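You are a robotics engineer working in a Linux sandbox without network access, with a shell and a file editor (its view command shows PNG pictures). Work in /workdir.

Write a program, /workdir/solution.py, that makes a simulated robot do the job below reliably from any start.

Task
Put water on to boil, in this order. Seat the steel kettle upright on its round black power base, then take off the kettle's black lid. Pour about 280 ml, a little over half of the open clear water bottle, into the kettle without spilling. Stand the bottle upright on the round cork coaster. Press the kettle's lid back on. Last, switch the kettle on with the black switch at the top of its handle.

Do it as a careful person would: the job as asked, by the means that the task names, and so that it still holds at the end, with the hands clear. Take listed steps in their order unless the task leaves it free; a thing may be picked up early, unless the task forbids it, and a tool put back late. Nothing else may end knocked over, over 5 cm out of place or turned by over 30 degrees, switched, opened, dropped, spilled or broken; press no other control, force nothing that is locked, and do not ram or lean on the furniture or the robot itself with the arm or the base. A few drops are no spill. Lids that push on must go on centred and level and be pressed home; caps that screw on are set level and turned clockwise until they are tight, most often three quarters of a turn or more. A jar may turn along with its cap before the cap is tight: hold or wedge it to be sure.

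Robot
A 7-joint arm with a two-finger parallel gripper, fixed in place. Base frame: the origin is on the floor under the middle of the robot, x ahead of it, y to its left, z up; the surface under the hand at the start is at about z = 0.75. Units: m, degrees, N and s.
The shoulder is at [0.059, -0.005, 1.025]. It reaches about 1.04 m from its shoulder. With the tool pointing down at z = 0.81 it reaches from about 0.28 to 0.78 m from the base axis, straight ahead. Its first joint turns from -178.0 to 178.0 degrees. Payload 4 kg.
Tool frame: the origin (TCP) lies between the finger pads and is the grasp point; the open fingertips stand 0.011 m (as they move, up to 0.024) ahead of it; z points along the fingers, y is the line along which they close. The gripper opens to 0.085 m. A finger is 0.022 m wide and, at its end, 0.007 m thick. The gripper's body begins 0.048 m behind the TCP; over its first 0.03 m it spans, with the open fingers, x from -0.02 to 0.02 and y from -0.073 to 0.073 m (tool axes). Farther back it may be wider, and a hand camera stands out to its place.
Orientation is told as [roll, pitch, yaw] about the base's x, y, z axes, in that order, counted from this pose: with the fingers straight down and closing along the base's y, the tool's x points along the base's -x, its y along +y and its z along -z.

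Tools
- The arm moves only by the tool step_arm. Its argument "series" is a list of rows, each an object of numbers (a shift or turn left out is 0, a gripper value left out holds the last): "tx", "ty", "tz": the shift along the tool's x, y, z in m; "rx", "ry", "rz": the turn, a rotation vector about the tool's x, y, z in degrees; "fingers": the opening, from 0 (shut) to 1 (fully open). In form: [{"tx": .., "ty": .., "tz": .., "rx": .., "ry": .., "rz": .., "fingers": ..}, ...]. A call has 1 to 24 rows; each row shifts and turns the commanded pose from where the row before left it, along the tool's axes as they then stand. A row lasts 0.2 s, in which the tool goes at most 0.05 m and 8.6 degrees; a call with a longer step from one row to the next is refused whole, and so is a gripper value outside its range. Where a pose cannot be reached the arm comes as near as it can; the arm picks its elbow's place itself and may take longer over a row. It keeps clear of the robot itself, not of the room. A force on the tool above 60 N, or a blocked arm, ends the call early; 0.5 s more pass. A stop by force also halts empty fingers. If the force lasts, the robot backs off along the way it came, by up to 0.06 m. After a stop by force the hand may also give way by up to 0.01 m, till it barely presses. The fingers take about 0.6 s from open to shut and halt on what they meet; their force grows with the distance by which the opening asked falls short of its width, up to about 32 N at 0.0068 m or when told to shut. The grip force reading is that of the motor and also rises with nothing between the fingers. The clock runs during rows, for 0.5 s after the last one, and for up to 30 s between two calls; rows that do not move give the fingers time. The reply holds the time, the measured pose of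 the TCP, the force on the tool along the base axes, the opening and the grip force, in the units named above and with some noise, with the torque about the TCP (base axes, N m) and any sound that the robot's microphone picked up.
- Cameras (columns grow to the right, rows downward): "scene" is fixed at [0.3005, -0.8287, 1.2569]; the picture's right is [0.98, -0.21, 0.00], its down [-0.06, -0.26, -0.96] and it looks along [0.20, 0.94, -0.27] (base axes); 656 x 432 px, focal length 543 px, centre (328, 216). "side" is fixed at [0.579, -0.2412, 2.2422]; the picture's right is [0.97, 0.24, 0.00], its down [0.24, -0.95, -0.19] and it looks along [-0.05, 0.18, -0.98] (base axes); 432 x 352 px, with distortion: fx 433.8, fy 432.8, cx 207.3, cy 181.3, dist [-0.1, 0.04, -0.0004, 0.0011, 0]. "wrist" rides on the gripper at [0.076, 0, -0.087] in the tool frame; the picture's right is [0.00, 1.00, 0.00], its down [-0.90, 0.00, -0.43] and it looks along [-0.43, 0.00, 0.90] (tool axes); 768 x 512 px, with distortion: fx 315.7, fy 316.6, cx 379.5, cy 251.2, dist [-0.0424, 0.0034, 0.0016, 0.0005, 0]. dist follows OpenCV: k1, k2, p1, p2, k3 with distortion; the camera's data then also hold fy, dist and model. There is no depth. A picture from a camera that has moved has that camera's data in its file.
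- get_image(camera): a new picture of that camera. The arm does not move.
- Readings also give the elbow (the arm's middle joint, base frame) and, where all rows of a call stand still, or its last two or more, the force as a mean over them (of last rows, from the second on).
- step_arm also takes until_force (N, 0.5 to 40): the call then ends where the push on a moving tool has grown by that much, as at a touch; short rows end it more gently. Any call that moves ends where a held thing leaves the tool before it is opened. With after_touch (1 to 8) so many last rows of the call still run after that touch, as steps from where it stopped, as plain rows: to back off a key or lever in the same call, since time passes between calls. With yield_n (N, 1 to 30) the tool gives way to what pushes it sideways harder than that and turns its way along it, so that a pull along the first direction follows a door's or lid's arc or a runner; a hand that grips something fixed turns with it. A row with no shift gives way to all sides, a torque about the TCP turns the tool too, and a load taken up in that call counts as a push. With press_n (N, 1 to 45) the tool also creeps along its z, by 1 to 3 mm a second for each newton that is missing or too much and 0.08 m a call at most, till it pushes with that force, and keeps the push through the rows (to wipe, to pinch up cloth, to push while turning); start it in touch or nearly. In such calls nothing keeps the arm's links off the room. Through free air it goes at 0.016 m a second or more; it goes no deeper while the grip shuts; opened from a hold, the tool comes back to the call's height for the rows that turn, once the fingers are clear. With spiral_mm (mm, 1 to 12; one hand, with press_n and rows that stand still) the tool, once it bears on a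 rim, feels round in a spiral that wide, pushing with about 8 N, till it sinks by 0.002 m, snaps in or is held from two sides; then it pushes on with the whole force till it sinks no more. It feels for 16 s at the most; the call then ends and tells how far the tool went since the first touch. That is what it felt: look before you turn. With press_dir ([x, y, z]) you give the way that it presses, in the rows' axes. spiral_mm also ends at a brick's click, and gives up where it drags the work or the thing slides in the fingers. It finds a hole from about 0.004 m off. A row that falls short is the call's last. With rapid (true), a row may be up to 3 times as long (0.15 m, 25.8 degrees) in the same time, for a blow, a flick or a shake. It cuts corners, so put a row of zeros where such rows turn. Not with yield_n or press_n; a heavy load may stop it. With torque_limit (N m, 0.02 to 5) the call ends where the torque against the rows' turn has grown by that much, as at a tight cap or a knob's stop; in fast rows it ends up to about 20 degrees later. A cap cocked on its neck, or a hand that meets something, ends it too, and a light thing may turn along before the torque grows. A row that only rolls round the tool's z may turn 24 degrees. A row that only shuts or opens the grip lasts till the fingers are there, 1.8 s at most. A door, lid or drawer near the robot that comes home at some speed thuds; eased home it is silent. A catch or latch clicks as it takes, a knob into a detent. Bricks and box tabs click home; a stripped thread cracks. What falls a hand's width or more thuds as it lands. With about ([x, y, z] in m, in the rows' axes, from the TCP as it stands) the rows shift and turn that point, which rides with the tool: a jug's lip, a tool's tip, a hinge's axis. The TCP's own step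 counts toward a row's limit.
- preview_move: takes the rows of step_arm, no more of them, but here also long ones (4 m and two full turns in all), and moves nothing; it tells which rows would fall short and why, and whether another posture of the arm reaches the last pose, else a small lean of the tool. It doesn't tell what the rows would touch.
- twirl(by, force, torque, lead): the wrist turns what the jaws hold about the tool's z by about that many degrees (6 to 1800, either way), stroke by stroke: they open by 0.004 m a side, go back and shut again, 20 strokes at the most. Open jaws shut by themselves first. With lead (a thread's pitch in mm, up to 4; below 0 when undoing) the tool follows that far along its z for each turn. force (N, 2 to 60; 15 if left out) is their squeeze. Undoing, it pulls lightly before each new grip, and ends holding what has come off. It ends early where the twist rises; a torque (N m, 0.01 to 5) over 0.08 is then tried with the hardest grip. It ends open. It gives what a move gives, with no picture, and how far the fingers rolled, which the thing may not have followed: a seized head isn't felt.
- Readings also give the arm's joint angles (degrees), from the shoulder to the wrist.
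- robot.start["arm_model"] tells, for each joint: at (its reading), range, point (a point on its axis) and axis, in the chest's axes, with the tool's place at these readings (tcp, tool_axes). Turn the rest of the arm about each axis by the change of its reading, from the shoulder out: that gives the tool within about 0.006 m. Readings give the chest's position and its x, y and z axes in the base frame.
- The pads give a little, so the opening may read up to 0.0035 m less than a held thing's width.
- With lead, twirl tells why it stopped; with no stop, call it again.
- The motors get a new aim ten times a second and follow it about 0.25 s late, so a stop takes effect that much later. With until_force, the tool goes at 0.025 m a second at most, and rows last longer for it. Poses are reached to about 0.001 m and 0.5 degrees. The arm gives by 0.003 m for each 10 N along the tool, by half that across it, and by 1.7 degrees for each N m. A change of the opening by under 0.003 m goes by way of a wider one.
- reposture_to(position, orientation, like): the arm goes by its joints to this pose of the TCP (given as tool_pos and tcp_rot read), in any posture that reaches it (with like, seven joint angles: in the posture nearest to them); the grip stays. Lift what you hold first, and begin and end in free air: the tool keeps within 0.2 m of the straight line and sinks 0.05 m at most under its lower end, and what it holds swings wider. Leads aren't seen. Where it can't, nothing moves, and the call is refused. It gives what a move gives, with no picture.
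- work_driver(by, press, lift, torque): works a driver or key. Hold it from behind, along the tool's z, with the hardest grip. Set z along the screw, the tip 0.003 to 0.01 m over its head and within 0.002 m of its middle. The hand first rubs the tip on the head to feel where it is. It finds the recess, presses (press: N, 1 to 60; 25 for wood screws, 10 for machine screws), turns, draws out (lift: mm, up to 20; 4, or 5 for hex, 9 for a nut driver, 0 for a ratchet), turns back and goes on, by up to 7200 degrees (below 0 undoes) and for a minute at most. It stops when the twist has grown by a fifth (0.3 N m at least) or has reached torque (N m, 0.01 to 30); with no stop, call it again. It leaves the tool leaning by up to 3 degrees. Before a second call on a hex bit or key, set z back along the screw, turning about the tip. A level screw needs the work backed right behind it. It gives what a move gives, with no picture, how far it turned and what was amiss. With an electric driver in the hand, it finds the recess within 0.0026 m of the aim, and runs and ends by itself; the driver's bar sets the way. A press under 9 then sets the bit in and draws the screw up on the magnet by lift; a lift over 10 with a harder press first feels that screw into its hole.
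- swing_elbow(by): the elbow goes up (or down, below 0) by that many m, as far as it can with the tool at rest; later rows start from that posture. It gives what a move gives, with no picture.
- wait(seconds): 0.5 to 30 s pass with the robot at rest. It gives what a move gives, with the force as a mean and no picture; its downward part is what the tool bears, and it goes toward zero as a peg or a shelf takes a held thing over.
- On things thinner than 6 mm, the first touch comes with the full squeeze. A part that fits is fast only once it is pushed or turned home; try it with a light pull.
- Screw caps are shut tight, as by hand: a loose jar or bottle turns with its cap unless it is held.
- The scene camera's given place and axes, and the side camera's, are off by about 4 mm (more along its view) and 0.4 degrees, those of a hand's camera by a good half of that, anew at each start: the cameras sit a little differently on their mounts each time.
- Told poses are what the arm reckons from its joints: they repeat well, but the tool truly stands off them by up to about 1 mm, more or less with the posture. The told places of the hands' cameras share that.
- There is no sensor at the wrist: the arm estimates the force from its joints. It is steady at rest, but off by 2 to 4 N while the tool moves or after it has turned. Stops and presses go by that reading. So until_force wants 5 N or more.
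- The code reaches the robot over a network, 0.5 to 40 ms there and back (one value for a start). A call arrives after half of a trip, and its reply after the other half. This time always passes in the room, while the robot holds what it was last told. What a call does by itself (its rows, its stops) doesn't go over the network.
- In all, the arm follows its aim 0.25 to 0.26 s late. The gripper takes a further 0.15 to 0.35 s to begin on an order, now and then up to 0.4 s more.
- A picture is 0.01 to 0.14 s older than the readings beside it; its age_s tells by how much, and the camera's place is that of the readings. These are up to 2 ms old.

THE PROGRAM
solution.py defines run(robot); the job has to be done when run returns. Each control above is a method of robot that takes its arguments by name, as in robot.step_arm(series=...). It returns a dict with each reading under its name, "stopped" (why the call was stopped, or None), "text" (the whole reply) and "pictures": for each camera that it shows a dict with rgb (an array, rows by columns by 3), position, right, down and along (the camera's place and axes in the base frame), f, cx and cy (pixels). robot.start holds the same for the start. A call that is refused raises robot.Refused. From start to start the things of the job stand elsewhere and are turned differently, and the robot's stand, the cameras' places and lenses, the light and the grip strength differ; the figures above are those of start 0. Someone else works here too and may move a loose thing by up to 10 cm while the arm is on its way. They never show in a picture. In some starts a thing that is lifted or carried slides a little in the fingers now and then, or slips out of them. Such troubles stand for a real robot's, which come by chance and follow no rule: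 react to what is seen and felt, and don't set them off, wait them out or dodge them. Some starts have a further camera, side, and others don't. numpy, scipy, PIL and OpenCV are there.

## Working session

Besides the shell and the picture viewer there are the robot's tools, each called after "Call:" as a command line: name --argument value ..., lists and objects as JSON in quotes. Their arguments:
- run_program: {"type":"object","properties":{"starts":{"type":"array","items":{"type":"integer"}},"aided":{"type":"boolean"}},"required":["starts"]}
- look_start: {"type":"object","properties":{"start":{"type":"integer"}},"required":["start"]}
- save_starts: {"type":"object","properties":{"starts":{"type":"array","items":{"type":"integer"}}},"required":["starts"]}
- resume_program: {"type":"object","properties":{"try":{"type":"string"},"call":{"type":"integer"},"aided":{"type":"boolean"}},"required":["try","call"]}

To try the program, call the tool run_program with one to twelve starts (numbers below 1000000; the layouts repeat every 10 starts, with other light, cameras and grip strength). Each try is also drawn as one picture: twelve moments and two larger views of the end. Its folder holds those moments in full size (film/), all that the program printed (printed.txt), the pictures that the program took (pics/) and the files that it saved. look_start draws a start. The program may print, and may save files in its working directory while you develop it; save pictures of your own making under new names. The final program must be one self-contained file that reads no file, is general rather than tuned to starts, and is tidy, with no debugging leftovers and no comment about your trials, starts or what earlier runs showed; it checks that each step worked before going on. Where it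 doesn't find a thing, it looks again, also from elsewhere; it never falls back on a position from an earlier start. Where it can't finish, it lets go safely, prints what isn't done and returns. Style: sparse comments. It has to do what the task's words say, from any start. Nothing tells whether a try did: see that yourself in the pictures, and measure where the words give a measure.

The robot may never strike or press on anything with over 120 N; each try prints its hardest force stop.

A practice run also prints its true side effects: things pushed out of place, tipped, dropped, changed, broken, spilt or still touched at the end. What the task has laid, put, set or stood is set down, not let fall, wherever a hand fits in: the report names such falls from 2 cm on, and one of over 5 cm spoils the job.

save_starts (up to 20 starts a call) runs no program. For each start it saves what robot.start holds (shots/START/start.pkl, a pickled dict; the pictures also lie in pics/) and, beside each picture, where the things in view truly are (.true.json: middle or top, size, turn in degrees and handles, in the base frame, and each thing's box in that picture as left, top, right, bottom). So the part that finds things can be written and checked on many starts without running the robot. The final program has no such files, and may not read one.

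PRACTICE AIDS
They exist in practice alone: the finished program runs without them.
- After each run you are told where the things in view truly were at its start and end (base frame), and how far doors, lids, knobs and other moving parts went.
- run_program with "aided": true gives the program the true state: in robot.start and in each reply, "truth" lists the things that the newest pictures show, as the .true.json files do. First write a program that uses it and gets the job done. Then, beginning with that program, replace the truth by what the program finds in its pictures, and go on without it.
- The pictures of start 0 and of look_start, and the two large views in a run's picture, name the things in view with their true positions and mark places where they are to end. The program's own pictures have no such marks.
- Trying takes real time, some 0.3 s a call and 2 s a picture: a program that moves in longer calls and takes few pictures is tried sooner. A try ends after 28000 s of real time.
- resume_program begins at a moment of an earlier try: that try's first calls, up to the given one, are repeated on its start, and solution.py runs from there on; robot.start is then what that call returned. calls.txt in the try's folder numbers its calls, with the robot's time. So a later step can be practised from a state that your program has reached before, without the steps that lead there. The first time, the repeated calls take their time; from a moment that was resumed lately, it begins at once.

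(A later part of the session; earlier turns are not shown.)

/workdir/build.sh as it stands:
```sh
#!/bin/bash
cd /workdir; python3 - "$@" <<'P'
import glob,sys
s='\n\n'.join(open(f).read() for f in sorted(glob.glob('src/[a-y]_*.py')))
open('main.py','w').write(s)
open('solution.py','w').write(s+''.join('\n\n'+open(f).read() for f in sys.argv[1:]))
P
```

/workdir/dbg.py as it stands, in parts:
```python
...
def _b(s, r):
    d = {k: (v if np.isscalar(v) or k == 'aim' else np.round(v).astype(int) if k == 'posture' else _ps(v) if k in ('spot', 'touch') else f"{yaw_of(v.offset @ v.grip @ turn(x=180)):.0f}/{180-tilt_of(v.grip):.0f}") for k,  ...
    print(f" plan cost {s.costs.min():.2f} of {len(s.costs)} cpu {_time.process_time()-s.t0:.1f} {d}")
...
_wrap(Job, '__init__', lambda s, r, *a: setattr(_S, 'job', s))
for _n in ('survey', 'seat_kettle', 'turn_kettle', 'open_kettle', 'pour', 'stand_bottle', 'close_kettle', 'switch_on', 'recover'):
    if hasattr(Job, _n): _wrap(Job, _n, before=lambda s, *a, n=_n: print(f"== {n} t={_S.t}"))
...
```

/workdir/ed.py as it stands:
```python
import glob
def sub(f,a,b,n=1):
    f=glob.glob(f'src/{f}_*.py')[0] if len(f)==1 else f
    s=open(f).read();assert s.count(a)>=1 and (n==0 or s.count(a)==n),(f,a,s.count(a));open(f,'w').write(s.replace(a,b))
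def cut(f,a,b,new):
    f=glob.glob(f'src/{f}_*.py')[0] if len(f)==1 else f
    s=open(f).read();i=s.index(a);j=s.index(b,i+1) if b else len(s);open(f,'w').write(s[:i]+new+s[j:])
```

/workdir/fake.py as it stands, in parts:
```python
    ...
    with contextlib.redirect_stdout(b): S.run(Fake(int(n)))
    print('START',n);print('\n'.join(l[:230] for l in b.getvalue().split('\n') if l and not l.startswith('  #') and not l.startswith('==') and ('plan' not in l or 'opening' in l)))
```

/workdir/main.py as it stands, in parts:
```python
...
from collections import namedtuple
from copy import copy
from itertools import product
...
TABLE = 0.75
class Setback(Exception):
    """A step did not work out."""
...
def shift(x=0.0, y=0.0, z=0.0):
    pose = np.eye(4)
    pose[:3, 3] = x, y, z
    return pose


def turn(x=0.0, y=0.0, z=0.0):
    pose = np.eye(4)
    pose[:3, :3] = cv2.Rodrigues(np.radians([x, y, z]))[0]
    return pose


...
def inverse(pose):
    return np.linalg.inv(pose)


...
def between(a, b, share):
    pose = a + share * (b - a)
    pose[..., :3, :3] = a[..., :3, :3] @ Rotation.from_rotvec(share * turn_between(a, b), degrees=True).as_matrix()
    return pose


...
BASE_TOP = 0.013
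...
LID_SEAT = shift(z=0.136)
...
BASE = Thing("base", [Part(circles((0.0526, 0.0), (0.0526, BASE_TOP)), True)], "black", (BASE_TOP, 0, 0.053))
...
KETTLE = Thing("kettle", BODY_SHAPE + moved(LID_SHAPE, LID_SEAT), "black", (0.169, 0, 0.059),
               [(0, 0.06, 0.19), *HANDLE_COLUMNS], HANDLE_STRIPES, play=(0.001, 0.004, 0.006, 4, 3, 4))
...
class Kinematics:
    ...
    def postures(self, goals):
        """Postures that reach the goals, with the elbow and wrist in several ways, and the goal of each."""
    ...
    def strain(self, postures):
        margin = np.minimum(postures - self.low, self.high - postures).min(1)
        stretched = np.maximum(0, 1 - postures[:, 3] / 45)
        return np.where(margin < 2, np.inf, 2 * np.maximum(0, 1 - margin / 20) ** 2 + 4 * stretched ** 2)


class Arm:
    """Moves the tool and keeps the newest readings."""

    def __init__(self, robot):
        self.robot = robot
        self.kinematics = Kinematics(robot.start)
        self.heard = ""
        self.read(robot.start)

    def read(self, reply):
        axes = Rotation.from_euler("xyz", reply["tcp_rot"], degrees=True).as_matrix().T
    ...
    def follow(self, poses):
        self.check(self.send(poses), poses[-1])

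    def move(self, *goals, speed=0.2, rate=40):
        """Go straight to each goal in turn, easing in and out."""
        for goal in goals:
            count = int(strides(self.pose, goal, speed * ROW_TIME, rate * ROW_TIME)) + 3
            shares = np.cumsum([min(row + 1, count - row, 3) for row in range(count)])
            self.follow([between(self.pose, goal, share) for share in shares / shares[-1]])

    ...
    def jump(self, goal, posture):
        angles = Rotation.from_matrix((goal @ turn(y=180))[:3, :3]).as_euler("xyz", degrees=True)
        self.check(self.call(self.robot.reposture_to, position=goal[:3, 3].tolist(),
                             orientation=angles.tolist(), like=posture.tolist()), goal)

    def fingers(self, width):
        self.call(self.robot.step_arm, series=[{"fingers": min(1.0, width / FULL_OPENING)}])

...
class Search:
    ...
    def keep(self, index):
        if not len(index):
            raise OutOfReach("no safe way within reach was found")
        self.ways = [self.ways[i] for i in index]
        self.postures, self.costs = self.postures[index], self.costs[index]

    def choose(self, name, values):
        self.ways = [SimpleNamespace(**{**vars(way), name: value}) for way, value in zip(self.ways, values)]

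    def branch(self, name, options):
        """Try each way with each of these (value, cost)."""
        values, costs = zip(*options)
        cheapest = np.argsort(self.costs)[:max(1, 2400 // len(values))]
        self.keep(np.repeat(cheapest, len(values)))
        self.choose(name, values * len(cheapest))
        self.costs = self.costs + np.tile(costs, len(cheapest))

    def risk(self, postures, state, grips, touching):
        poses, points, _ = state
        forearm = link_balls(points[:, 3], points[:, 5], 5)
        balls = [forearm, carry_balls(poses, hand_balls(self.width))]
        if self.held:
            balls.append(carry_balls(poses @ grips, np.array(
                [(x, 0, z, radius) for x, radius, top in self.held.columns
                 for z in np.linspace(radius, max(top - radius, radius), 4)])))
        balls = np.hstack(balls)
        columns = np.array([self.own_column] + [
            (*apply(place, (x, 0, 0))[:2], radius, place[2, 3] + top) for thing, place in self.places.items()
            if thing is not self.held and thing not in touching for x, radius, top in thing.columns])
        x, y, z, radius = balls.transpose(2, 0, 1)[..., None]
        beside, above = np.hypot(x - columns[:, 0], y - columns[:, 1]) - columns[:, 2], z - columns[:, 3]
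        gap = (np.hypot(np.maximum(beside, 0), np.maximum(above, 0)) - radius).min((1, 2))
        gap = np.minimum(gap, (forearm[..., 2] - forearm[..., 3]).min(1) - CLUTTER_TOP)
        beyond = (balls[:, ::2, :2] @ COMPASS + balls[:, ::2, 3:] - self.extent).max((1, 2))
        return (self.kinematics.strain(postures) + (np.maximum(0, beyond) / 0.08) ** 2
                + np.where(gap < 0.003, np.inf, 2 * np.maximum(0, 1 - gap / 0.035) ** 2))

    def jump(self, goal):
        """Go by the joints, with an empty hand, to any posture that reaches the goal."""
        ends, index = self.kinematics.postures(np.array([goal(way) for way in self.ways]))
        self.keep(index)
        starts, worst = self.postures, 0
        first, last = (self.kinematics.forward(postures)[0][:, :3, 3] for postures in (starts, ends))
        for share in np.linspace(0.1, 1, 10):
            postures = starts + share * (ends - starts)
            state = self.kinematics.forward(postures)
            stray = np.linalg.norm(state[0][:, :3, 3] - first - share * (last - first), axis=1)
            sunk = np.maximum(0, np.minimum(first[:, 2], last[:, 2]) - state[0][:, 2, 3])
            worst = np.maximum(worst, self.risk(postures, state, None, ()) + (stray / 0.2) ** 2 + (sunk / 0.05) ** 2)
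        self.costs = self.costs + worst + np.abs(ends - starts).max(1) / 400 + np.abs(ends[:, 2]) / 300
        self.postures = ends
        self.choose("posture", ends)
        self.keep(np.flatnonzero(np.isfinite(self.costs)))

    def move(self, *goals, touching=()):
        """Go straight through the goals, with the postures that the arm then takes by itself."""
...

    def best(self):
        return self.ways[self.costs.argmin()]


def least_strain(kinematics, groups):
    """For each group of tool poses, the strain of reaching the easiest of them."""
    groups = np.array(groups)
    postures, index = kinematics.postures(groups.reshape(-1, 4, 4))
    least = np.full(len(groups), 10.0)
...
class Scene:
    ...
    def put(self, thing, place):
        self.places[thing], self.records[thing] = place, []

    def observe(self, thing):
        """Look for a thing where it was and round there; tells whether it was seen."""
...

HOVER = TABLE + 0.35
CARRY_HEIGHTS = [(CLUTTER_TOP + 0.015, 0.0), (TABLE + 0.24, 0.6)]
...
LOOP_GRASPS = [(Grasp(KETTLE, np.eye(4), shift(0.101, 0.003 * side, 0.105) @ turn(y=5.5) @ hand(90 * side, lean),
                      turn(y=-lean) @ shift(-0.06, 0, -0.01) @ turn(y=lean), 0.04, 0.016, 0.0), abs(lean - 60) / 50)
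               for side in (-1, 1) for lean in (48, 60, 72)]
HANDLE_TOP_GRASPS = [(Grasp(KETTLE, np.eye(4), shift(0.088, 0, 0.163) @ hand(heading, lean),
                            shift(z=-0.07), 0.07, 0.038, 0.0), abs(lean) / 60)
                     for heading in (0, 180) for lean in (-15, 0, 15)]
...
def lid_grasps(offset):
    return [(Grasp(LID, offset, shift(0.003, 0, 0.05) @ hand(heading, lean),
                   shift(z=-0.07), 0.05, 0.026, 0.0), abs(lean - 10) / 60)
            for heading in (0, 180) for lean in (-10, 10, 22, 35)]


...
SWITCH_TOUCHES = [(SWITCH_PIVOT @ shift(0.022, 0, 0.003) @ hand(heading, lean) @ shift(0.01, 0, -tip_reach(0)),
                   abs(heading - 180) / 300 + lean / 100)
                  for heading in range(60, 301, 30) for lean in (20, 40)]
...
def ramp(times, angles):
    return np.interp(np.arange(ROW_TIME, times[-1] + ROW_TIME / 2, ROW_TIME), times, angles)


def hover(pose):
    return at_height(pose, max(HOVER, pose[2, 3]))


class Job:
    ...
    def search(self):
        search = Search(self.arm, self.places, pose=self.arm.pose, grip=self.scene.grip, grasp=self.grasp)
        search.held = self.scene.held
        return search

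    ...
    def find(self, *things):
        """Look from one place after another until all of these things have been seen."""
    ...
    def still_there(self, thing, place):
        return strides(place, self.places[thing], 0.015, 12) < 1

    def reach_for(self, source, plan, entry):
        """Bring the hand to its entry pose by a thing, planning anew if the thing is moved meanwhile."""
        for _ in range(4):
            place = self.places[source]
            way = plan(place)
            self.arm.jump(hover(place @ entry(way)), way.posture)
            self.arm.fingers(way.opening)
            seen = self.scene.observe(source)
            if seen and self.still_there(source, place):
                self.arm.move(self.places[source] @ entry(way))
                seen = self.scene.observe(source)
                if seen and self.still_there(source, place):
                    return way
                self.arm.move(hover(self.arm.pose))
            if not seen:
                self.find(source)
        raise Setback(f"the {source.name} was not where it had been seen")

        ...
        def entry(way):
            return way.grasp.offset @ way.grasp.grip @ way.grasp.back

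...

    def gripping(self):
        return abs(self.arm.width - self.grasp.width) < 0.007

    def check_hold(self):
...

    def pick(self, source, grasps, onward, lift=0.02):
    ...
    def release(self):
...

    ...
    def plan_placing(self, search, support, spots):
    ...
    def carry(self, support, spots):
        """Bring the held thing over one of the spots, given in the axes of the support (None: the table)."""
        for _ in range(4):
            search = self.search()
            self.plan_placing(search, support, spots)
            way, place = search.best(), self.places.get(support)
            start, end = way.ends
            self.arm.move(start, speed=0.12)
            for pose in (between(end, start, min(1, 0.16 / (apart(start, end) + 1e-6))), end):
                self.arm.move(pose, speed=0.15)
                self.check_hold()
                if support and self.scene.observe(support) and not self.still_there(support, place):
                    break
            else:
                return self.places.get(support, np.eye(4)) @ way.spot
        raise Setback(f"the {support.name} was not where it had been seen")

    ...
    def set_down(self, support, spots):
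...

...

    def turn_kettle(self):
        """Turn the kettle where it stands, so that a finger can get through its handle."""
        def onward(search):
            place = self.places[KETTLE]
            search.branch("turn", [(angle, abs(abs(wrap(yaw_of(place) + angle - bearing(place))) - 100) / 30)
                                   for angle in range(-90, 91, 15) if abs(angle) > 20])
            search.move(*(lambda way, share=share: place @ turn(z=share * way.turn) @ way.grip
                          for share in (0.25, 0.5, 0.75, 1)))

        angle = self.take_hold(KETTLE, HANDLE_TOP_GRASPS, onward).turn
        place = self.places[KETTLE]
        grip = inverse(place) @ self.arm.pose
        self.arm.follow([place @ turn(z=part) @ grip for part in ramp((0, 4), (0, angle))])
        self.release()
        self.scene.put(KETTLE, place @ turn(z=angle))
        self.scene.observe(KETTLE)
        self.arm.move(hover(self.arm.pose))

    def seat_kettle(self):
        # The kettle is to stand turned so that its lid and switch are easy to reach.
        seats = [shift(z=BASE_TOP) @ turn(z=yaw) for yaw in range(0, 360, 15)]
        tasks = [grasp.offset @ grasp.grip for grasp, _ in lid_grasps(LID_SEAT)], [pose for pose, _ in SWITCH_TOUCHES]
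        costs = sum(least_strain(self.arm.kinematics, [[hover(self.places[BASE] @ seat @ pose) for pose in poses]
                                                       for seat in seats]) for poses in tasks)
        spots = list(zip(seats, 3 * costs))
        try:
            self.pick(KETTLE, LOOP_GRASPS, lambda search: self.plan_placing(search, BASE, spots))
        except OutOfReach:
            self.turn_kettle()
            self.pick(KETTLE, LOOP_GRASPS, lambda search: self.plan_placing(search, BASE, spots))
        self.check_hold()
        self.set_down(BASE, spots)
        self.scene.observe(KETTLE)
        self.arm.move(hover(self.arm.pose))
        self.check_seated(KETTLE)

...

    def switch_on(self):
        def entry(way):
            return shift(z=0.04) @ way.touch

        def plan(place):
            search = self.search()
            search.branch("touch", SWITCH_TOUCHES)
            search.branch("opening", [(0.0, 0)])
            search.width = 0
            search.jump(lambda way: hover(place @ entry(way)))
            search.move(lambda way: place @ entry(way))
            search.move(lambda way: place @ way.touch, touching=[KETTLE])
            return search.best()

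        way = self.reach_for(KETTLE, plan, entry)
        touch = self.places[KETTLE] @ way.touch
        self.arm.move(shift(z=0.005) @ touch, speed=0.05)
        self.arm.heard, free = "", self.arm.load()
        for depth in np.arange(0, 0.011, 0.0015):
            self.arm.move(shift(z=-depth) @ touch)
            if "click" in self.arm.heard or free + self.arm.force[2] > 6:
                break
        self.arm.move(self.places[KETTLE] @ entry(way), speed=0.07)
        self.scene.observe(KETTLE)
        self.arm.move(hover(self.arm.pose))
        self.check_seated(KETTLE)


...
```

```bash
cd /workdir && python3 - <<'E'
from ed import *
sub('g','HOVER = TABLE + 0.35','HOVER = TABLE + 0.32')
sub('e','np.abs(ends[:, 2]) / 300','np.abs(ends[:, (2, 4)]).sum(1) / 250')
sub('e','np.where(gap < 0.003,','np.where((gap < 0.003) | (beyond > 0.14),')
cut('d','        stretched =','\n\nclass Arm','''        angles = np.radians(postures.T)
        locked = np.hypot(np.sin(angles[5]), np.cos(angles[4]))
        nearness = np.maximum(0, 1 - np.array([margin / 20, postures[:, 3] / 45, locked / 0.4]))
        return np.where(margin < 2, np.inf, (2, 4, 3) @ nearness ** 2)
''')
cut('g','''        try:
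            self.pick(KETTLE, LOOP''','''        self.check_hold()''','''
        def with_ease(search):
            self.plan_placing(search, BASE, spots)
            search.keep(np.flatnonzero(search.costs < 6))

        try:
            self.pick(KETTLE, LOOP_GRASPS, with_ease)
        except OutOfReach:
            self.turn_kettle()
            self.pick(KETTLE, LOOP_GRASPS, lambda search: self.plan_placing(search, BASE, spots))
''')
sub('fake.py',"l[:230] for l","(l[:16]+l[l.index('{'):].replace('np.float64','').replace(\"'\",'').replace('array','').replace('  ',' ') if '{' in l else l)[:int(os.environ.get('W',120))] for l")
E
./build.sh dbg.py; (W=90 python3 fake.py 0 1 2 3 4 > /tmp/a.txt &  W=90 python3 fake.py 5 6 7 8 9 > /tmp/b.txt; wait); cat /tmp/a.txt /tmp/b.txt
```

```text
START 0
 plan cost 2.67 {grasp: 180/15, opening: 0.07, posture: ([ 7, 50, -50, 37, 41, 88, 165]), 
 plan cost 1.68 {grasp: 90/48, opening: 0.04, posture: ([-40, 17, -50, 109, -12, 14, 24]),
 plan cost 1.85 {grasp: -0/10, opening: 0.05, posture: ([ 6, 20,  0, 78,  8, 75, -52]), he
 plan cost 3.65 {grasp: 30/65, opening: 0.085, posture: ([-66, 38, -25, 87, -60, 58, 112])
poured 0
 plan cost 0.77 {grasp: -0/10, opening: 0.05, posture: ([-14, 22,  0, 75,  7, 76, -47]), h
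 plan cost 2.16 {touch: [ 0.0977 -0.0067 0.2067] yaw -120.0 tilt 140.0, opening: 0.0, post
END t 195.0414919993703 calls 97 switch 0.0
START 1
 plan cost 4.77 {grasp: -90/48, opening: 0.04, posture: ([ 27,  2, 50, 121, -59, 60, 116])
 plan cost 2.31 {grasp: 180/35, opening: 0.05, posture: ([ 16, 40,  0, 55, 21, 56, -38]), 
 plan cost 3.58 {grasp: -15/65, opening: 0.085, posture: ([-75, 26, -50, 117, 10, -17, 14]
poured 0
 plan cost 1.19 {grasp: 180/35, opening: 0.05, posture: ([ 0, 19, 0, 89, 0, 37, 0]), heigh
 plan cost 0.35 {touch: [ 0.1003 -0.   0.2079] yaw -0.0 tilt 160.0, opening: 0.0, posture:
END t 169.6184520489017 calls 87 switch 0.0
START 2
 plan cost 1.84 {grasp: -90/48, opening: 0.04, posture: ([ 53,  19,  0,  99,  50,  77, -10
 plan cost 1.90 {grasp: -0/10, opening: 0.05, posture: ([ -6, 39,  0, 46, -10, 93, 80]), h
 plan cost 3.17 {grasp: -30/65, opening: 0.085, posture: ([ 19, 26, 50, 115, 20, -19, -38]
poured 0
 plan cost 0.80 {grasp: -0/10, opening: 0.05, posture: ([-20, 29,  0, 64, -9, 90, 110]), h
 plan cost 1.18 {touch: [0.0977 0.0067 0.2067] yaw 120.0 tilt 140.0, opening: 0.0, posture
END t 173.3230636009828 calls 87 switch 0.0
START 3
 plan cost 2.21 {grasp: -90/48, opening: 0.04, posture: ([ 23,  7, -25, 116, 65, 44, -88])
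 plan cost 5.99 {grasp: 180/22, opening: 0.05, posture: ([ 34, 51, 50, 35, 163, -94, 116])
 plan cost 3.24 {grasp: 30/65, opening: 0.085, posture: ([-50, 25,  0, 105, 104, -67, -54]
poured 0
 plan cost 5.98 {grasp: 0/10, opening: 0.05, posture: ([ 37,  31,  50,  69, 166, -93, -111
 plan cost 2.51 {touch: [0.1015 0.0077 0.2067] yaw 90.0 tilt 140.0, opening: 0.0, posture:
END t 187.2604531162296 calls 87 switch 0.0
START 4
 plan cost 2.50 {grasp: -90/60, opening: 0.04, posture: ([ 53,  27,  0,  98,  77,  51, -10
 plan cost 1.87 {grasp: -0/10, opening: 0.05, posture: ([-6, 37, 0, 51, -8, 86, 51]), heig
 plan cost 3.97 {grasp: -45/65, opening: 0.085, posture: ([ 18, 16, 25, 121, -71, -33, 42]
poured 0
 plan cost 4.24 {grasp: -0/35, opening: 0.05, posture: ([ 0, 22, 50, 92, -50, 89, 117]), h
 plan cost 2.14 {touch: [0.0977 0.0067 0.2067] yaw 120.0 tilt 140.0, opening: 0.0, posture
END t 176.30347956323322 calls 87 switch 0.0
START 5
 plan cost 4.51 {grasp: -90/48, opening: 0.04, posture: ([ 33, -1, 25, 123, -62, 39, 100])
 plan cost 2.32 {grasp: 180/35, opening: 0.05, posture: ([ 11, 37,  0, 60, 26, 58, -50]), 
 plan cost 2.73 {grasp: -30/65, opening: 0.085, posture: ([ -5, 27, 25, 104, 11, -15, -22]
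poured 0
 plan cost 3.67 {grasp: 180/35, opening: 0.05, posture: ([ 34, 24, 50, 90, -9, 41, -17]), 
 plan cost 0.44 {touch: [ 0.1003 -0.   0.2079] yaw -0.0 tilt 160.0, opening: 0.0, posture:
END t 173.83193038797245 calls 87 switch 0.0
START 6
 plan cost 2.25 {grasp: -90/48, opening: 0.04, posture: ([ 16, 12, -50, 114, 67, 60, -99])
 plan cost 1.94 {grasp: 180/10, opening: 0.05, posture: ([ 24, 43,  0, 40,  9, 94, -68]), 
 plan cost 4.34 {grasp: 45/65, opening: 0.085, posture: ([-85, 32, -50, 108, -51, 57, 118]
poured 0
 plan cost 0.72 {grasp: 180/10, opening: 0.05, posture: ([ 20, 16,  0, 84,  8, 74, -52]), 
 plan cost 0.49 {touch: [ 0.1004 -0.0006 0.2079] yaw 30.0 tilt 160.0, opening: 0.0, postur
END t 169.73796273525522 calls 87 switch 0.0
START 7
 plan cost 1.39 {grasp: 180/15, opening: 0.07, posture: ([ 65,  24,  50,  81, -25,  70, -1
not done: seat_kettle no safe way within reach was found
END t 29.125557653042843 calls 11 switch 0.0
START 8
 plan cost 1.90 {grasp: -90/48, opening: 0.04, posture: ([-59, 16, -50, 110, -44, 47, 101]
 plan cost 2.36 {grasp: 180/35, opening: 0.05, posture: ([ 8, 36,  0, 61, 25, 56, -47]), h
 plan cost 4.51 {grasp: 45/65, opening: 0.085, posture: ([-92, 37, -50, 101, -42, 64, 115]
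poured 0
 plan cost 1.80 {grasp: 180/35, opening: 0.05, posture: ([ 30, 28,  0, 75, 34, 62, -72]), 
 plan cost 0.34 {touch: [ 0.1003 -0.   0.2079] yaw -0.0 tilt 160.0, opening: 0.0, posture:
END t 172.89135388300113 calls 87 switch 0.0
START 9
 plan cost 2.38 {grasp: -90/48, opening: 0.04, posture: ([ 50, 16,  0, 104, 59, 43, -83]),
 plan cost 2.36 {grasp: -0/35, opening: 0.05, posture: ([-18, 46,  0, 43, -34, 84, 80]), h
 plan cost 2.81 {grasp: -15/65, opening: 0.085, posture: ([-19, 19,  0, 117, 10, -20, -8])
poured 0
 plan cost 6.33 {grasp: -0/35, opening: 0.05, posture: ([-20, 36, 25, 64, -48, 91, 105]), 
 plan cost 1.60 {touch: [0.0977 0.0067 0.2067] yaw 120.0 tilt 140.0, opening: 0.0, posture
END t 174.10367658574026 calls 87 switch 0.0
```

```bash
cd /workdir && python3 - <<'E'
from ed import *
cut('e','    def best(self):',None,'''    def best(self):
        self.choose("cost", self.costs)
        return self.ways[self.costs.argmin()]

    def cheapest(self, name):
        """The least cost for each value of a choice that is still open."""
        return {getattr(self.ways[i], name): self.costs[i] - self.costs.min() for i in np.argsort(-self.costs)}
''')
cut('g','    def reach_for(','    def gripping(','''    def reach_for(self, source, plan, opening):
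        """Bring the hand to its entry pose by a thing, planning anew if the thing is moved meanwhile."""
        for _ in range(4):
            place = self.places[source]
            way = plan(place)
            self.arm.jump(hover(place @ way.entry), way.posture)
            self.arm.fingers(opening)
            seen = self.scene.observe(source)
            if seen and self.still_there(source, place):
                self.arm.move(self.places[source] @ way.entry)
                seen = self.scene.observe(source)
                if seen and self.still_there(source, place):
                    return way
                self.arm.move(hover(self.arm.pose))
            if not seen:
                self.find(source)
        raise Setback(f"the {source.name} was not where it had been seen")

    def plan_hold(self, source, place, grasps, onward):
        """The way to take hold of a thing that best suits what onward plans to follow."""
        search, sample = self.search(), grasps[0][0]
        search.places[source], search.width = place, sample.opening
        search.branch("grasp", grasps)
        search.choose("grip", [way.grasp.grip for way in search.ways])
        search.choose("entry", [way.grasp.offset @ way.grip @ way.grasp.back for way in search.ways])
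        search.jump(lambda way: hover(place @ way.entry))
        search.move(lambda way: place @ way.entry)
        search.move(lambda way: place @ way.grasp.offset @ way.grip, touching=[source])
        search.held, search.width = sample.thing, sample.width
        onward(search)
        return search.best()

    def take_hold(self, source, grasps, onward):
        way = self.reach_for(source, lambda place: self.plan_hold(source, place, grasps, onward), grasps[0][0].opening)
        grasp = self.grasp = way.grasp
        pose = self.places[source] @ grasp.offset @ grasp.grip
        self.arm.move(between(pose, pose @ grasp.back, 0.75), pose, speed=0.07)
        self.arm.fingers(grasp.squeeze)
        if not self.gripping():
            raise Setback(f"the fingers missed the {grasp.thing.name}")

''')
cut('g','    def turn_kettle(','''        self.check_hold()
        self.set_down(BASE''','''    def seats(self):
        """The ways for the kettle to stand on its base, with the cost of reaching its lid and switch then."""
        def seat(yaw):
            return shift(z=BASE_TOP) @ turn(z=yaw)

        def costs(poses):
            search = self.search()
            search.branch("yaw", [(yaw, 0) for yaw in range(0, 360, 15)])
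            search.branch("pose", poses)
            search.jump(lambda way: hover(self.places[BASE] @ seat(way.yaw) @ way.pose))
            return search.cheapest("yaw")

        lid = costs([(LID_SEAT @ grasp.grip, cost) for grasp, cost in lid_grasps(LID_SEAT)])
        switch = costs(SWITCH_TOUCHES)
        return [(seat(yaw), 2 * lid[yaw] + switch[yaw]) for yaw in lid if yaw in switch]

    def turn_kettle(self, onward):
        """If need be, turn the kettle where it stands, so that the hand gets at its handle with ease."""
        costs = {}
        for angle in (0, -30, 30, -55, 55, -80, 80, -105, 105):
            with suppress(OutOfReach):
                costs[angle] = self.plan_hold(KETTLE, self.places[KETTLE] @ turn(z=angle), LOOP_GRASPS, onward).cost
            if costs.get(0, np.inf) < 4:
                return
        for angle in sorted(costs, key=lambda angle: costs[angle] + (1 + abs(angle) / 100 if angle else 0)):
            if angle == 0:
                return
            with suppress(OutOfReach):
                return self.twist_kettle(angle)

    def twist_kettle(self, angle):
        def onward(search):
            search.move(*[lambda way: way.pose @ inverse(way.grip) @ turn(z=angle / 4) @ way.grip] * 4)

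        self.take_hold(KETTLE, HANDLE_TOP_GRASPS, onward)
        place = self.places[KETTLE]
        grip = inverse(place) @ self.arm.pose
        self.arm.follow([place @ turn(z=part) @ grip for part in ramp((0, 4), (0, angle))])
        self.release()
        self.scene.put(KETTLE, place @ turn(z=angle))
        self.scene.observe(KETTLE)
        self.arm.move(hover(self.arm.pose))

    def seat_kettle(self):
        def onward(search):
            self.plan_placing(search, BASE, spots)

        spots = self.seats()
        self.turn_kettle(onward)
        self.pick(KETTLE, LOOP_GRASPS, onward)
''')
cut('g','    def switch_on(','        touch = self.places','''    def switch_on(self):
        def plan(place):
            search = self.search()
            search.width = 0
            search.branch("touch", SWITCH_TOUCHES)
            search.choose("entry", [shift(z=0.04) @ way.touch for way in search.ways])
            search.jump(lambda way: hover(place @ way.entry))
            search.move(lambda way: place @ way.entry)
            search.move(lambda way: place @ way.touch, touching=[KETTLE])
            return search.best()

        way = self.reach_for(KETTLE, plan, 0)
''')
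sub('g','self.places[KETTLE] @ entry(way)','self.places[KETTLE] @ way.entry')
sub('a','from copy import','from contextlib import suppress\nfrom copy import')
sub('dbg.py',"('pose', 'grip', 'ends')","('pose', 'grip', 'ends', 'entry', 'cost')")
sub('dbg.py',"'turn_kettle'","'twist_kettle'")
sub('fake.py',"'opening' in l","'posture' in l and 'grasp' in l")
E
./build.sh dbg.py; (W=70 python3 fake.py 3 > /tmp/a.txt &  W=70 python3 fake.py 7 > /tmp/b.txt; wait); cat /tmp/a.txt /tmp/b.txt
```

```text
START 3
 plan cost 2.78 {grasp: -90/48, posture: ([ 2, 10, -50, 115, 69, 49, -
 plan cost 2.78 {grasp: -90/48, posture: ([ 2, 10, -50, 115, 69, 49, -
 plan cost 3.60 {grasp: 0/10, posture: ([ 26, 48, 50, 37, 148, -95, -2
 plan cost 3.24 {grasp: 30/65, posture: ([-50, 25,  0, 105, 104, -67, 
poured 0
 plan cost 5.14 {grasp: 180/22, posture: ([  6,  28, -25,  73,  30,  9
END t 179.3261595658339 calls 87 switch 0.0
START 7
 plan cost 2.00 {grasp: 90/48, posture: ([-24, 46, -50, 67, -15, 80, 8
 plan cost 4.66 {grasp: -90/48, posture: ([101, 34, 50, 86, 25, 66, -8
 plan cost 2.11 {grasp: 90/48, posture: ([-41, 30, -50, 94, -29, 58, 8
 plan cost 2.97 {grasp: -90/48, posture: ([ 35,  18, -50, 108,  67,  7
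 plan cost 3.11 {grasp: 90/48, posture: ([ 35,  6, 50, 119, -63, 57, 9
 plan cost 1.56 {grasp: -0/15, posture: ([32, 20, 0, 80, -2, 66, 9])}
 plan cost 2.77 {grasp: 90/48, posture: ([ 11, 38, 25, 69, -58, 100, 1
 plan cost 4.26 {grasp: 180/22, posture: ([ -25,  47, -50,  46, -158, 
 plan cost 4.34 {grasp: -60/65, posture: ([-31, 35, -50, 103, -80, -78
poured 0
 plan cost 1.28 {grasp: 180/22, posture: ([-13, 29, -25, 71, -6, 69, 5
END t 210.15923529586328 calls 97 switch 0.0
```

Call:
run_program --starts '[4,2,0,8]' --aided true

```text
start 4: the program ran to its end; ended at 43 s after 27 calls; force stops 0; side effects: kettle is still touched; picture: runs/012_start4/film.png
truly, at the start (base frame, m): steel kettle middle [0.644, 0.242, 0.839], turned 85.0 degrees; kettle base top [0.668, -0.015, 0.763], turned -20.0 degrees; water bottle middle [0.649, -0.271, 0.854], turned 173.0 degrees; coaster top [0.298, -0.078, 0.756], turned -96.0 degrees; kettle switch middle [0.65, 0.308, 0.93], turned to 0.0 degrees (shut 0.0, open 14.0); mug middle [0.515, -0.3, 0.797], turned -125.0 degrees; bottle cap middle [0.59, -0.16, 0.757], turned -90.0 degrees; coaster middle [0.298, -0.078, 0.753], turned -96.0 degrees
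truly, at the end (base frame, m): steel kettle middle [0.651, -0.02, 0.861], turned -180.0 degrees; kettle base top [0.668, -0.015, 0.763], turned -20.0 degrees; water bottle middle [0.649, -0.271, 0.854], turned 173.0 degrees; coaster top [0.298, -0.078, 0.756], turned -96.0 degrees; kettle switch middle [0.582, -0.018, 0.948], turned to -0.0 degrees (shut 0.0, open 14.0); kettle lid middle [0.674, -0.018, 0.934], turned -180.0 degrees; kettle base middle [0.668, -0.015, 0.761], turned 57.0 degrees; bottle cap middle [0.59, -0.16, 0.757], turned -90.0 degrees; mug middle [0.515, -0.3, 0.797], turned -125.0 degrees; kettle cord middle [0.856, 0.02, 0.76]; coaster middle [0.298, -0.078, 0.753], turned -96.0 degrees; socket lead middle [0.975, -0.127, 0.865]; sundries drawer middle [0.397, -0.352, 0.638], slid to 0.0 (shut 0.0, open 0.31)
truly, parts that move: kettle switch turns from 0 (shut) to 14 (open) degrees: 0 at the start, 0 to 0 on the way, -0 at the end; sundries drawer slides from 0 (shut) to 310 (open) mm: 0 at the start, 0 to 0 on the way, 0 at the end
serve base True [1v 0.00/0 3v 0.90/36 3v 0.90/36 5v 0.79/63] [ 0.6763 -0.0201  0.75  ] yaw -0.0 tilt 0.0 ERR [ 8.3 -5.1  0. ]
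  #24 t39.4 step6 p[ 0.5774 -0.0188  0.891 ] F[-0.3  0.  -2.8] w0.0148/27 q[-28  48  -1  84 134 -75 -38]  
  #25 get_image wrist
 grip kettle True [1v 0.61/138 1v 0.78/173] slid [-2.4  3.  -1.2] rot [-0.7 -1.8  1.3] tilt 0.9 ERR [-4.9  1.  -1.3] dyaw -0.4 truetilt 1
  #26 t40.8 step3 p[ 0.5783 -0.0206  0.8821] F[-0.4  0.1 -2.4] w0.0148/27 q[-28  48  -1  84 134 -73 -37]  
  #27 t42.9 step14 p[ 0.5777 -0.0197  0.8736] F[ 0.9  0.4 -3. ] w0.0148/27 q[-28  49  -1  85 133 -72 -35] stopped in row 8: the force on the tool changed by as much as was asked; the commanded pose now lies on the row's line, as far along as the tool got {'stopped in row 8': "the force on the tool changed by as much as was asked; the commanded pose now lies on the row's line, as far along as the tool got"}
not done: seat_kettle the kettle met something too early
END t 42.9 calls 27 switch -0.0

start 2: the program ran to its end; ended at 161 s after 94 calls; force stops 0; side effects: water bottle is still touched; picture: runs/012_start2/film.png
truly, at the start (base frame, m): steel kettle middle [0.472, 0.077, 0.839], turned 51.0 degrees; kettle base top [0.654, 0.001, 0.763], turned 81.0 degrees; water bottle middle [0.73, -0.296, 0.854], turned 161.0 degrees; coaster top [0.296, -0.026, 0.756], turned -11.0 degrees; kettle switch middle [0.513, 0.129, 0.93], turned to 0.0 degrees (shut 0.0, open 14.0); kettle lid middle [0.456, 0.058, 0.912], turned 51.0 degrees
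truly, at the end (base frame, m): steel kettle middle [0.626, 0.0, 0.852], turned 179.0 degrees; kettle base top [0.654, 0.001, 0.763], turned 81.0 degrees; water bottle middle [0.296, -0.029, 0.861], turned -90.0 degrees; coaster top [0.296, -0.026, 0.756], turned -11.0 degrees; kettle switch middle [0.56, 0.001, 0.943], turned to -0.0 degrees (shut 0.0, open 14.0); coaster middle [0.296, -0.026, 0.753], turned -11.0 degrees; cutlery drawer middle [0.397, 0.135, 0.638], slid to 0.0 (shut 0.0, open 0.31); kettle base middle [0.654, 0.001, 0.761], turned 158.0 degrees; bottle cap middle [0.59, -0.26, 0.757], turned -90.0 degrees; kettle lid middle [0.658, -0.167, 0.776], turned 180.0 degrees; mug middle [0.515, -0.4, 0.797], turned -125.0 degrees
truly, parts that move: kettle switch turns from 0 (shut) to 14 (open) degrees: 0 at the start, 0 to 0 on the way, -0 at the end; cutlery drawer slides from 0 (shut) to 310 (open) mm: 0 at the start, 0 to 0 on the way, 0 at the end
de
 observe coaster True [1v 0.00/0 3v 1.00/65 3v 1.00/65 5v 1.00/113] [ 0.2964 -0.0253  0.75  ] yaw -0.0 tilt 0.0 ERR [0.4 0.7 0. ]
  #91 t157.2 step13 p[ 0.2954 -0.0272  0.8856] F[-0.4  2.1  0.5] w0.0556/20 q[-96  92 -88 117  29  71  82]  
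  #92 get_image wrist
 grip bottle True [1v 1.00/190 1v 0.99/189] slid [ 0.6  1.1 -1. ] rot [ 0.3 -0.5 -0. ] tilt 0.4 ERR [0.5 1.2 2.1] truetilt 1
  #93 t159.1 step3 p[ 0.2956 -0.0282  0.8765] F[-0.8  0.8 -0.8] w0.0556/13 q[-97  92 -87 117  30  71  83]  
  #94 t161.1 step14 p[ 0.2959 -0.0278  0.8669] F[-0.4  0.3  0.1] w0.0556/13 q[-97  93 -86 117  31  70  84] stopped in row 7: the force on the tool changed by as much as was asked; the commanded pose now lies on the row's line, as far along as the tool got {'stopped in row 7': "the force on the tool changed by as much as was asked; the commanded pose now lies on the row's line, as far along as the tool got"}
not done: stand_bottle the bottle met something too early
END t 161.1 calls 94 switch -0.0

start 0: the program ran to its end; ended at 89 s after 47 calls; force stops 0; side effects: none; picture: runs/012_start0/film.png
truly, at the start (base frame, m): steel kettle middle [0.661, 0.225, 0.839], turned 20.0 degrees; kettle base top [0.557, 0.003, 0.763], turned -155.0 degrees; water bottle middle [0.695, -0.211, 0.854], turned -24.0 degrees; coaster top [0.39, -0.017, 0.756], turned 99.0 degrees; kettle switch middle [0.723, 0.248, 0.93], turned to 0.0 degrees (shut 0.0, open 14.0); coaster middle [0.39, -0.017, 0.753], turned 99.0 degrees
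truly, at the end (base frame, m): steel kettle middle [0.532, -0.001, 0.852], turned 178.0 degrees; water bottle middle [0.695, -0.211, 0.854], turned -24.0 degrees; coaster top [0.39, -0.017, 0.756], turned 99.0 degrees; kettle switch middle [0.466, 0.001, 0.943], turned to -0.0 degrees (shut 0.0, open 14.0); kettle lid middle [0.557, -0.002, 0.925], turned 178.0 degrees; kettle base middle [0.557, 0.003, 0.761], turned -78.0 degrees
truly, parts that move: kettle switch turns from 0 (shut) to 14 (open) degrees: 0 at the start, 0 to 0 on the way, -0 at the end
tep7 p[0.4594 0.065  0.8755] F[-0.7  0.1 -1.4] w0.0403/0 q[  44   49    9   93 -144  -79   27]  
  #43 get_image wrist
 observe kettle True [1v 0.59/320 1v 0.19/54 1v 0.59/319 1v 0.59/320] [ 0.56   -0.0006  0.763 ] yaw 178.5 tilt 0.0 ERR [0.5 1.4 0. ] dyaw 0.5 truetilt 0
  #44 t82.3 step7 p[0.4585 0.065  1.0694] F[-1.2 -0.9 -1.8] w0.0403/0 q[  44   32    9   83 -141 -100   44]  
  #45 get_image wrist
 observe kettle True [1v 0.88/136 1v 0.89/137 2v 0.66/455] [ 0.56   -0.0007  0.763 ] yaw 179.0 tilt 0.0 ERR [0.6 1.3 0. ] dyaw 1.0 truetilt 0
 stance kettle [2v 0.80/572] [ 0.5612 -0.0024  0.7618] yaw 178.6 tilt 0.4 ERR [ 1.7 -0.4 -1.2] dyaw 0.6 truetilt 0
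== open_kettle t=82.3
 plan cost 2.25 of 4 cpu 0.0 {'posture': array([  67,  -15,   50,   96, -157,  -61,  159])}
  #46 t89.4 repo0 p[ 0.5003 -0.0011  1.1996] F[ 0.8 -1.4 -0.4] w0.0403/0 q[  70  -16   51   96 -155  -61  158]  
  #47 get_image wrist
not done: open_kettle no safe way within reach was found
END t 89.4 calls 47 switch -0.0

start 8: the program ran to its end; ended at 202 s after 124 calls; force stops 0; side effects: kettle/cap is still touched; picture: runs/012_start8/film.png
truly, at the start (base frame, m): steel kettle middle [0.616, 0.09, 0.839], turned 149.0 degrees; kettle base top [0.806, -0.034, 0.763], turned 10.0 degrees; water bottle middle [0.541, -0.118, 0.854], turned -108.0 degrees; coaster top [0.353, -0.279, 0.756], turned 153.0 degrees; kettle switch middle [0.56, 0.124, 0.93], turned to 0.0 degrees (shut 0.0, open 14.0); kettle lid middle [0.638, 0.077, 0.912], turned 149.0 degrees
truly, at the end (base frame, m): steel kettle middle [0.788, -0.024, 0.852], turned 154.0 degrees; water bottle middle [0.355, -0.271, 0.86], turned -107.0 degrees; coaster top [0.353, -0.279, 0.756], turned 153.0 degrees; kettle switch middle [0.729, 0.005, 0.943], turned to -0.0 degrees (shut 0.0, open 14.0); kettle lid middle [0.811, -0.035, 0.925], turned 153.0 degrees; kettle base middle [0.806, -0.034, 0.761], turned 87.0 degrees; kettle cord middle [0.916, -0.023, 0.76]; socket lead middle [0.975, -0.227, 0.865]; kettle plug middle [0.968, -0.222, 0.781], turned -90.0 degrees; bottle cap middle [0.59, -0.26, 0.757], turned -90.0 degrees; white curtain middle [0.949, 0.036, 1.351], its own corners [[0.934, 0.387, 0.752], [1.019, -0.349, 0.751], [0.971, -0.263, 1.964], [0.929, 0.349, 1.965]], 5% lying open
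truly, parts that move: kettle switch turns from 0 (shut) to 14 (open) degrees: 0 at the start, 0 to 0 on the way, -0 at the end; cutlery drawer slides from 0 (shut) to 310 (open) mm: 0 at the start, 0 to 0 on the way, 0 at the end
.6 -0.3  2.2] rot [ 0.9 -0.2 -0.1] tilt 0.6 ERR [-2.   2.  -1.6] dyaw 1.0 truetilt 1
  #118 get_image scene
  #119 get_image side
 observe open kettle True [1v 0.23/36 1v 0.00/0 3v 0.93/114 3v 0.93/113 5v 0.86/301] [ 0.8111 -0.0344  0.763 ] yaw 153.9 tilt 0.0 ERR [-1.6  1.7  0. ] dyaw -0.1 truetilt 0
  #120 t194.5 step3 p[ 0.8075 -0.0326  0.9968] F[-2.5 -1.8 -2.9] w0.0264/33 q[ 14  43  22  64   0  43 -29]  
  #121 get_image wrist
 grip lid True [1v 1.00/96 1v 1.00/96] slid [ 0.8 -0.3  2.1] rot [ 0.8 -0.2 -0.1] tilt 0.3 ERR [-2.   1.9 -2.3] dyaw 1.0 truetilt 1
  #122 t195.8 step3 p[ 0.8079 -0.032   0.988 ] F[-2.2 -1.  -3.9] w0.0264/32 q[ 15  44  22  65   1  41 -29]  
  #123 t201.2 step24 p[ 0.8086 -0.0321  0.949 ] F[-3.8 -0.9  8.5] w0.0264/32 q[ 15  46  22  68   1  36 -30]  {'heard': 'snap'}
  #124 t201.9 step1 p[ 0.8088 -0.0321  0.949 ] F[-4.9 -0.5  9.4] w0.0264/33 q[ 15  46  22  68   1  36 -30]  
not done: close_kettle nothing was felt under the lid
END t 201.9 calls 124 switch -0.0
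```

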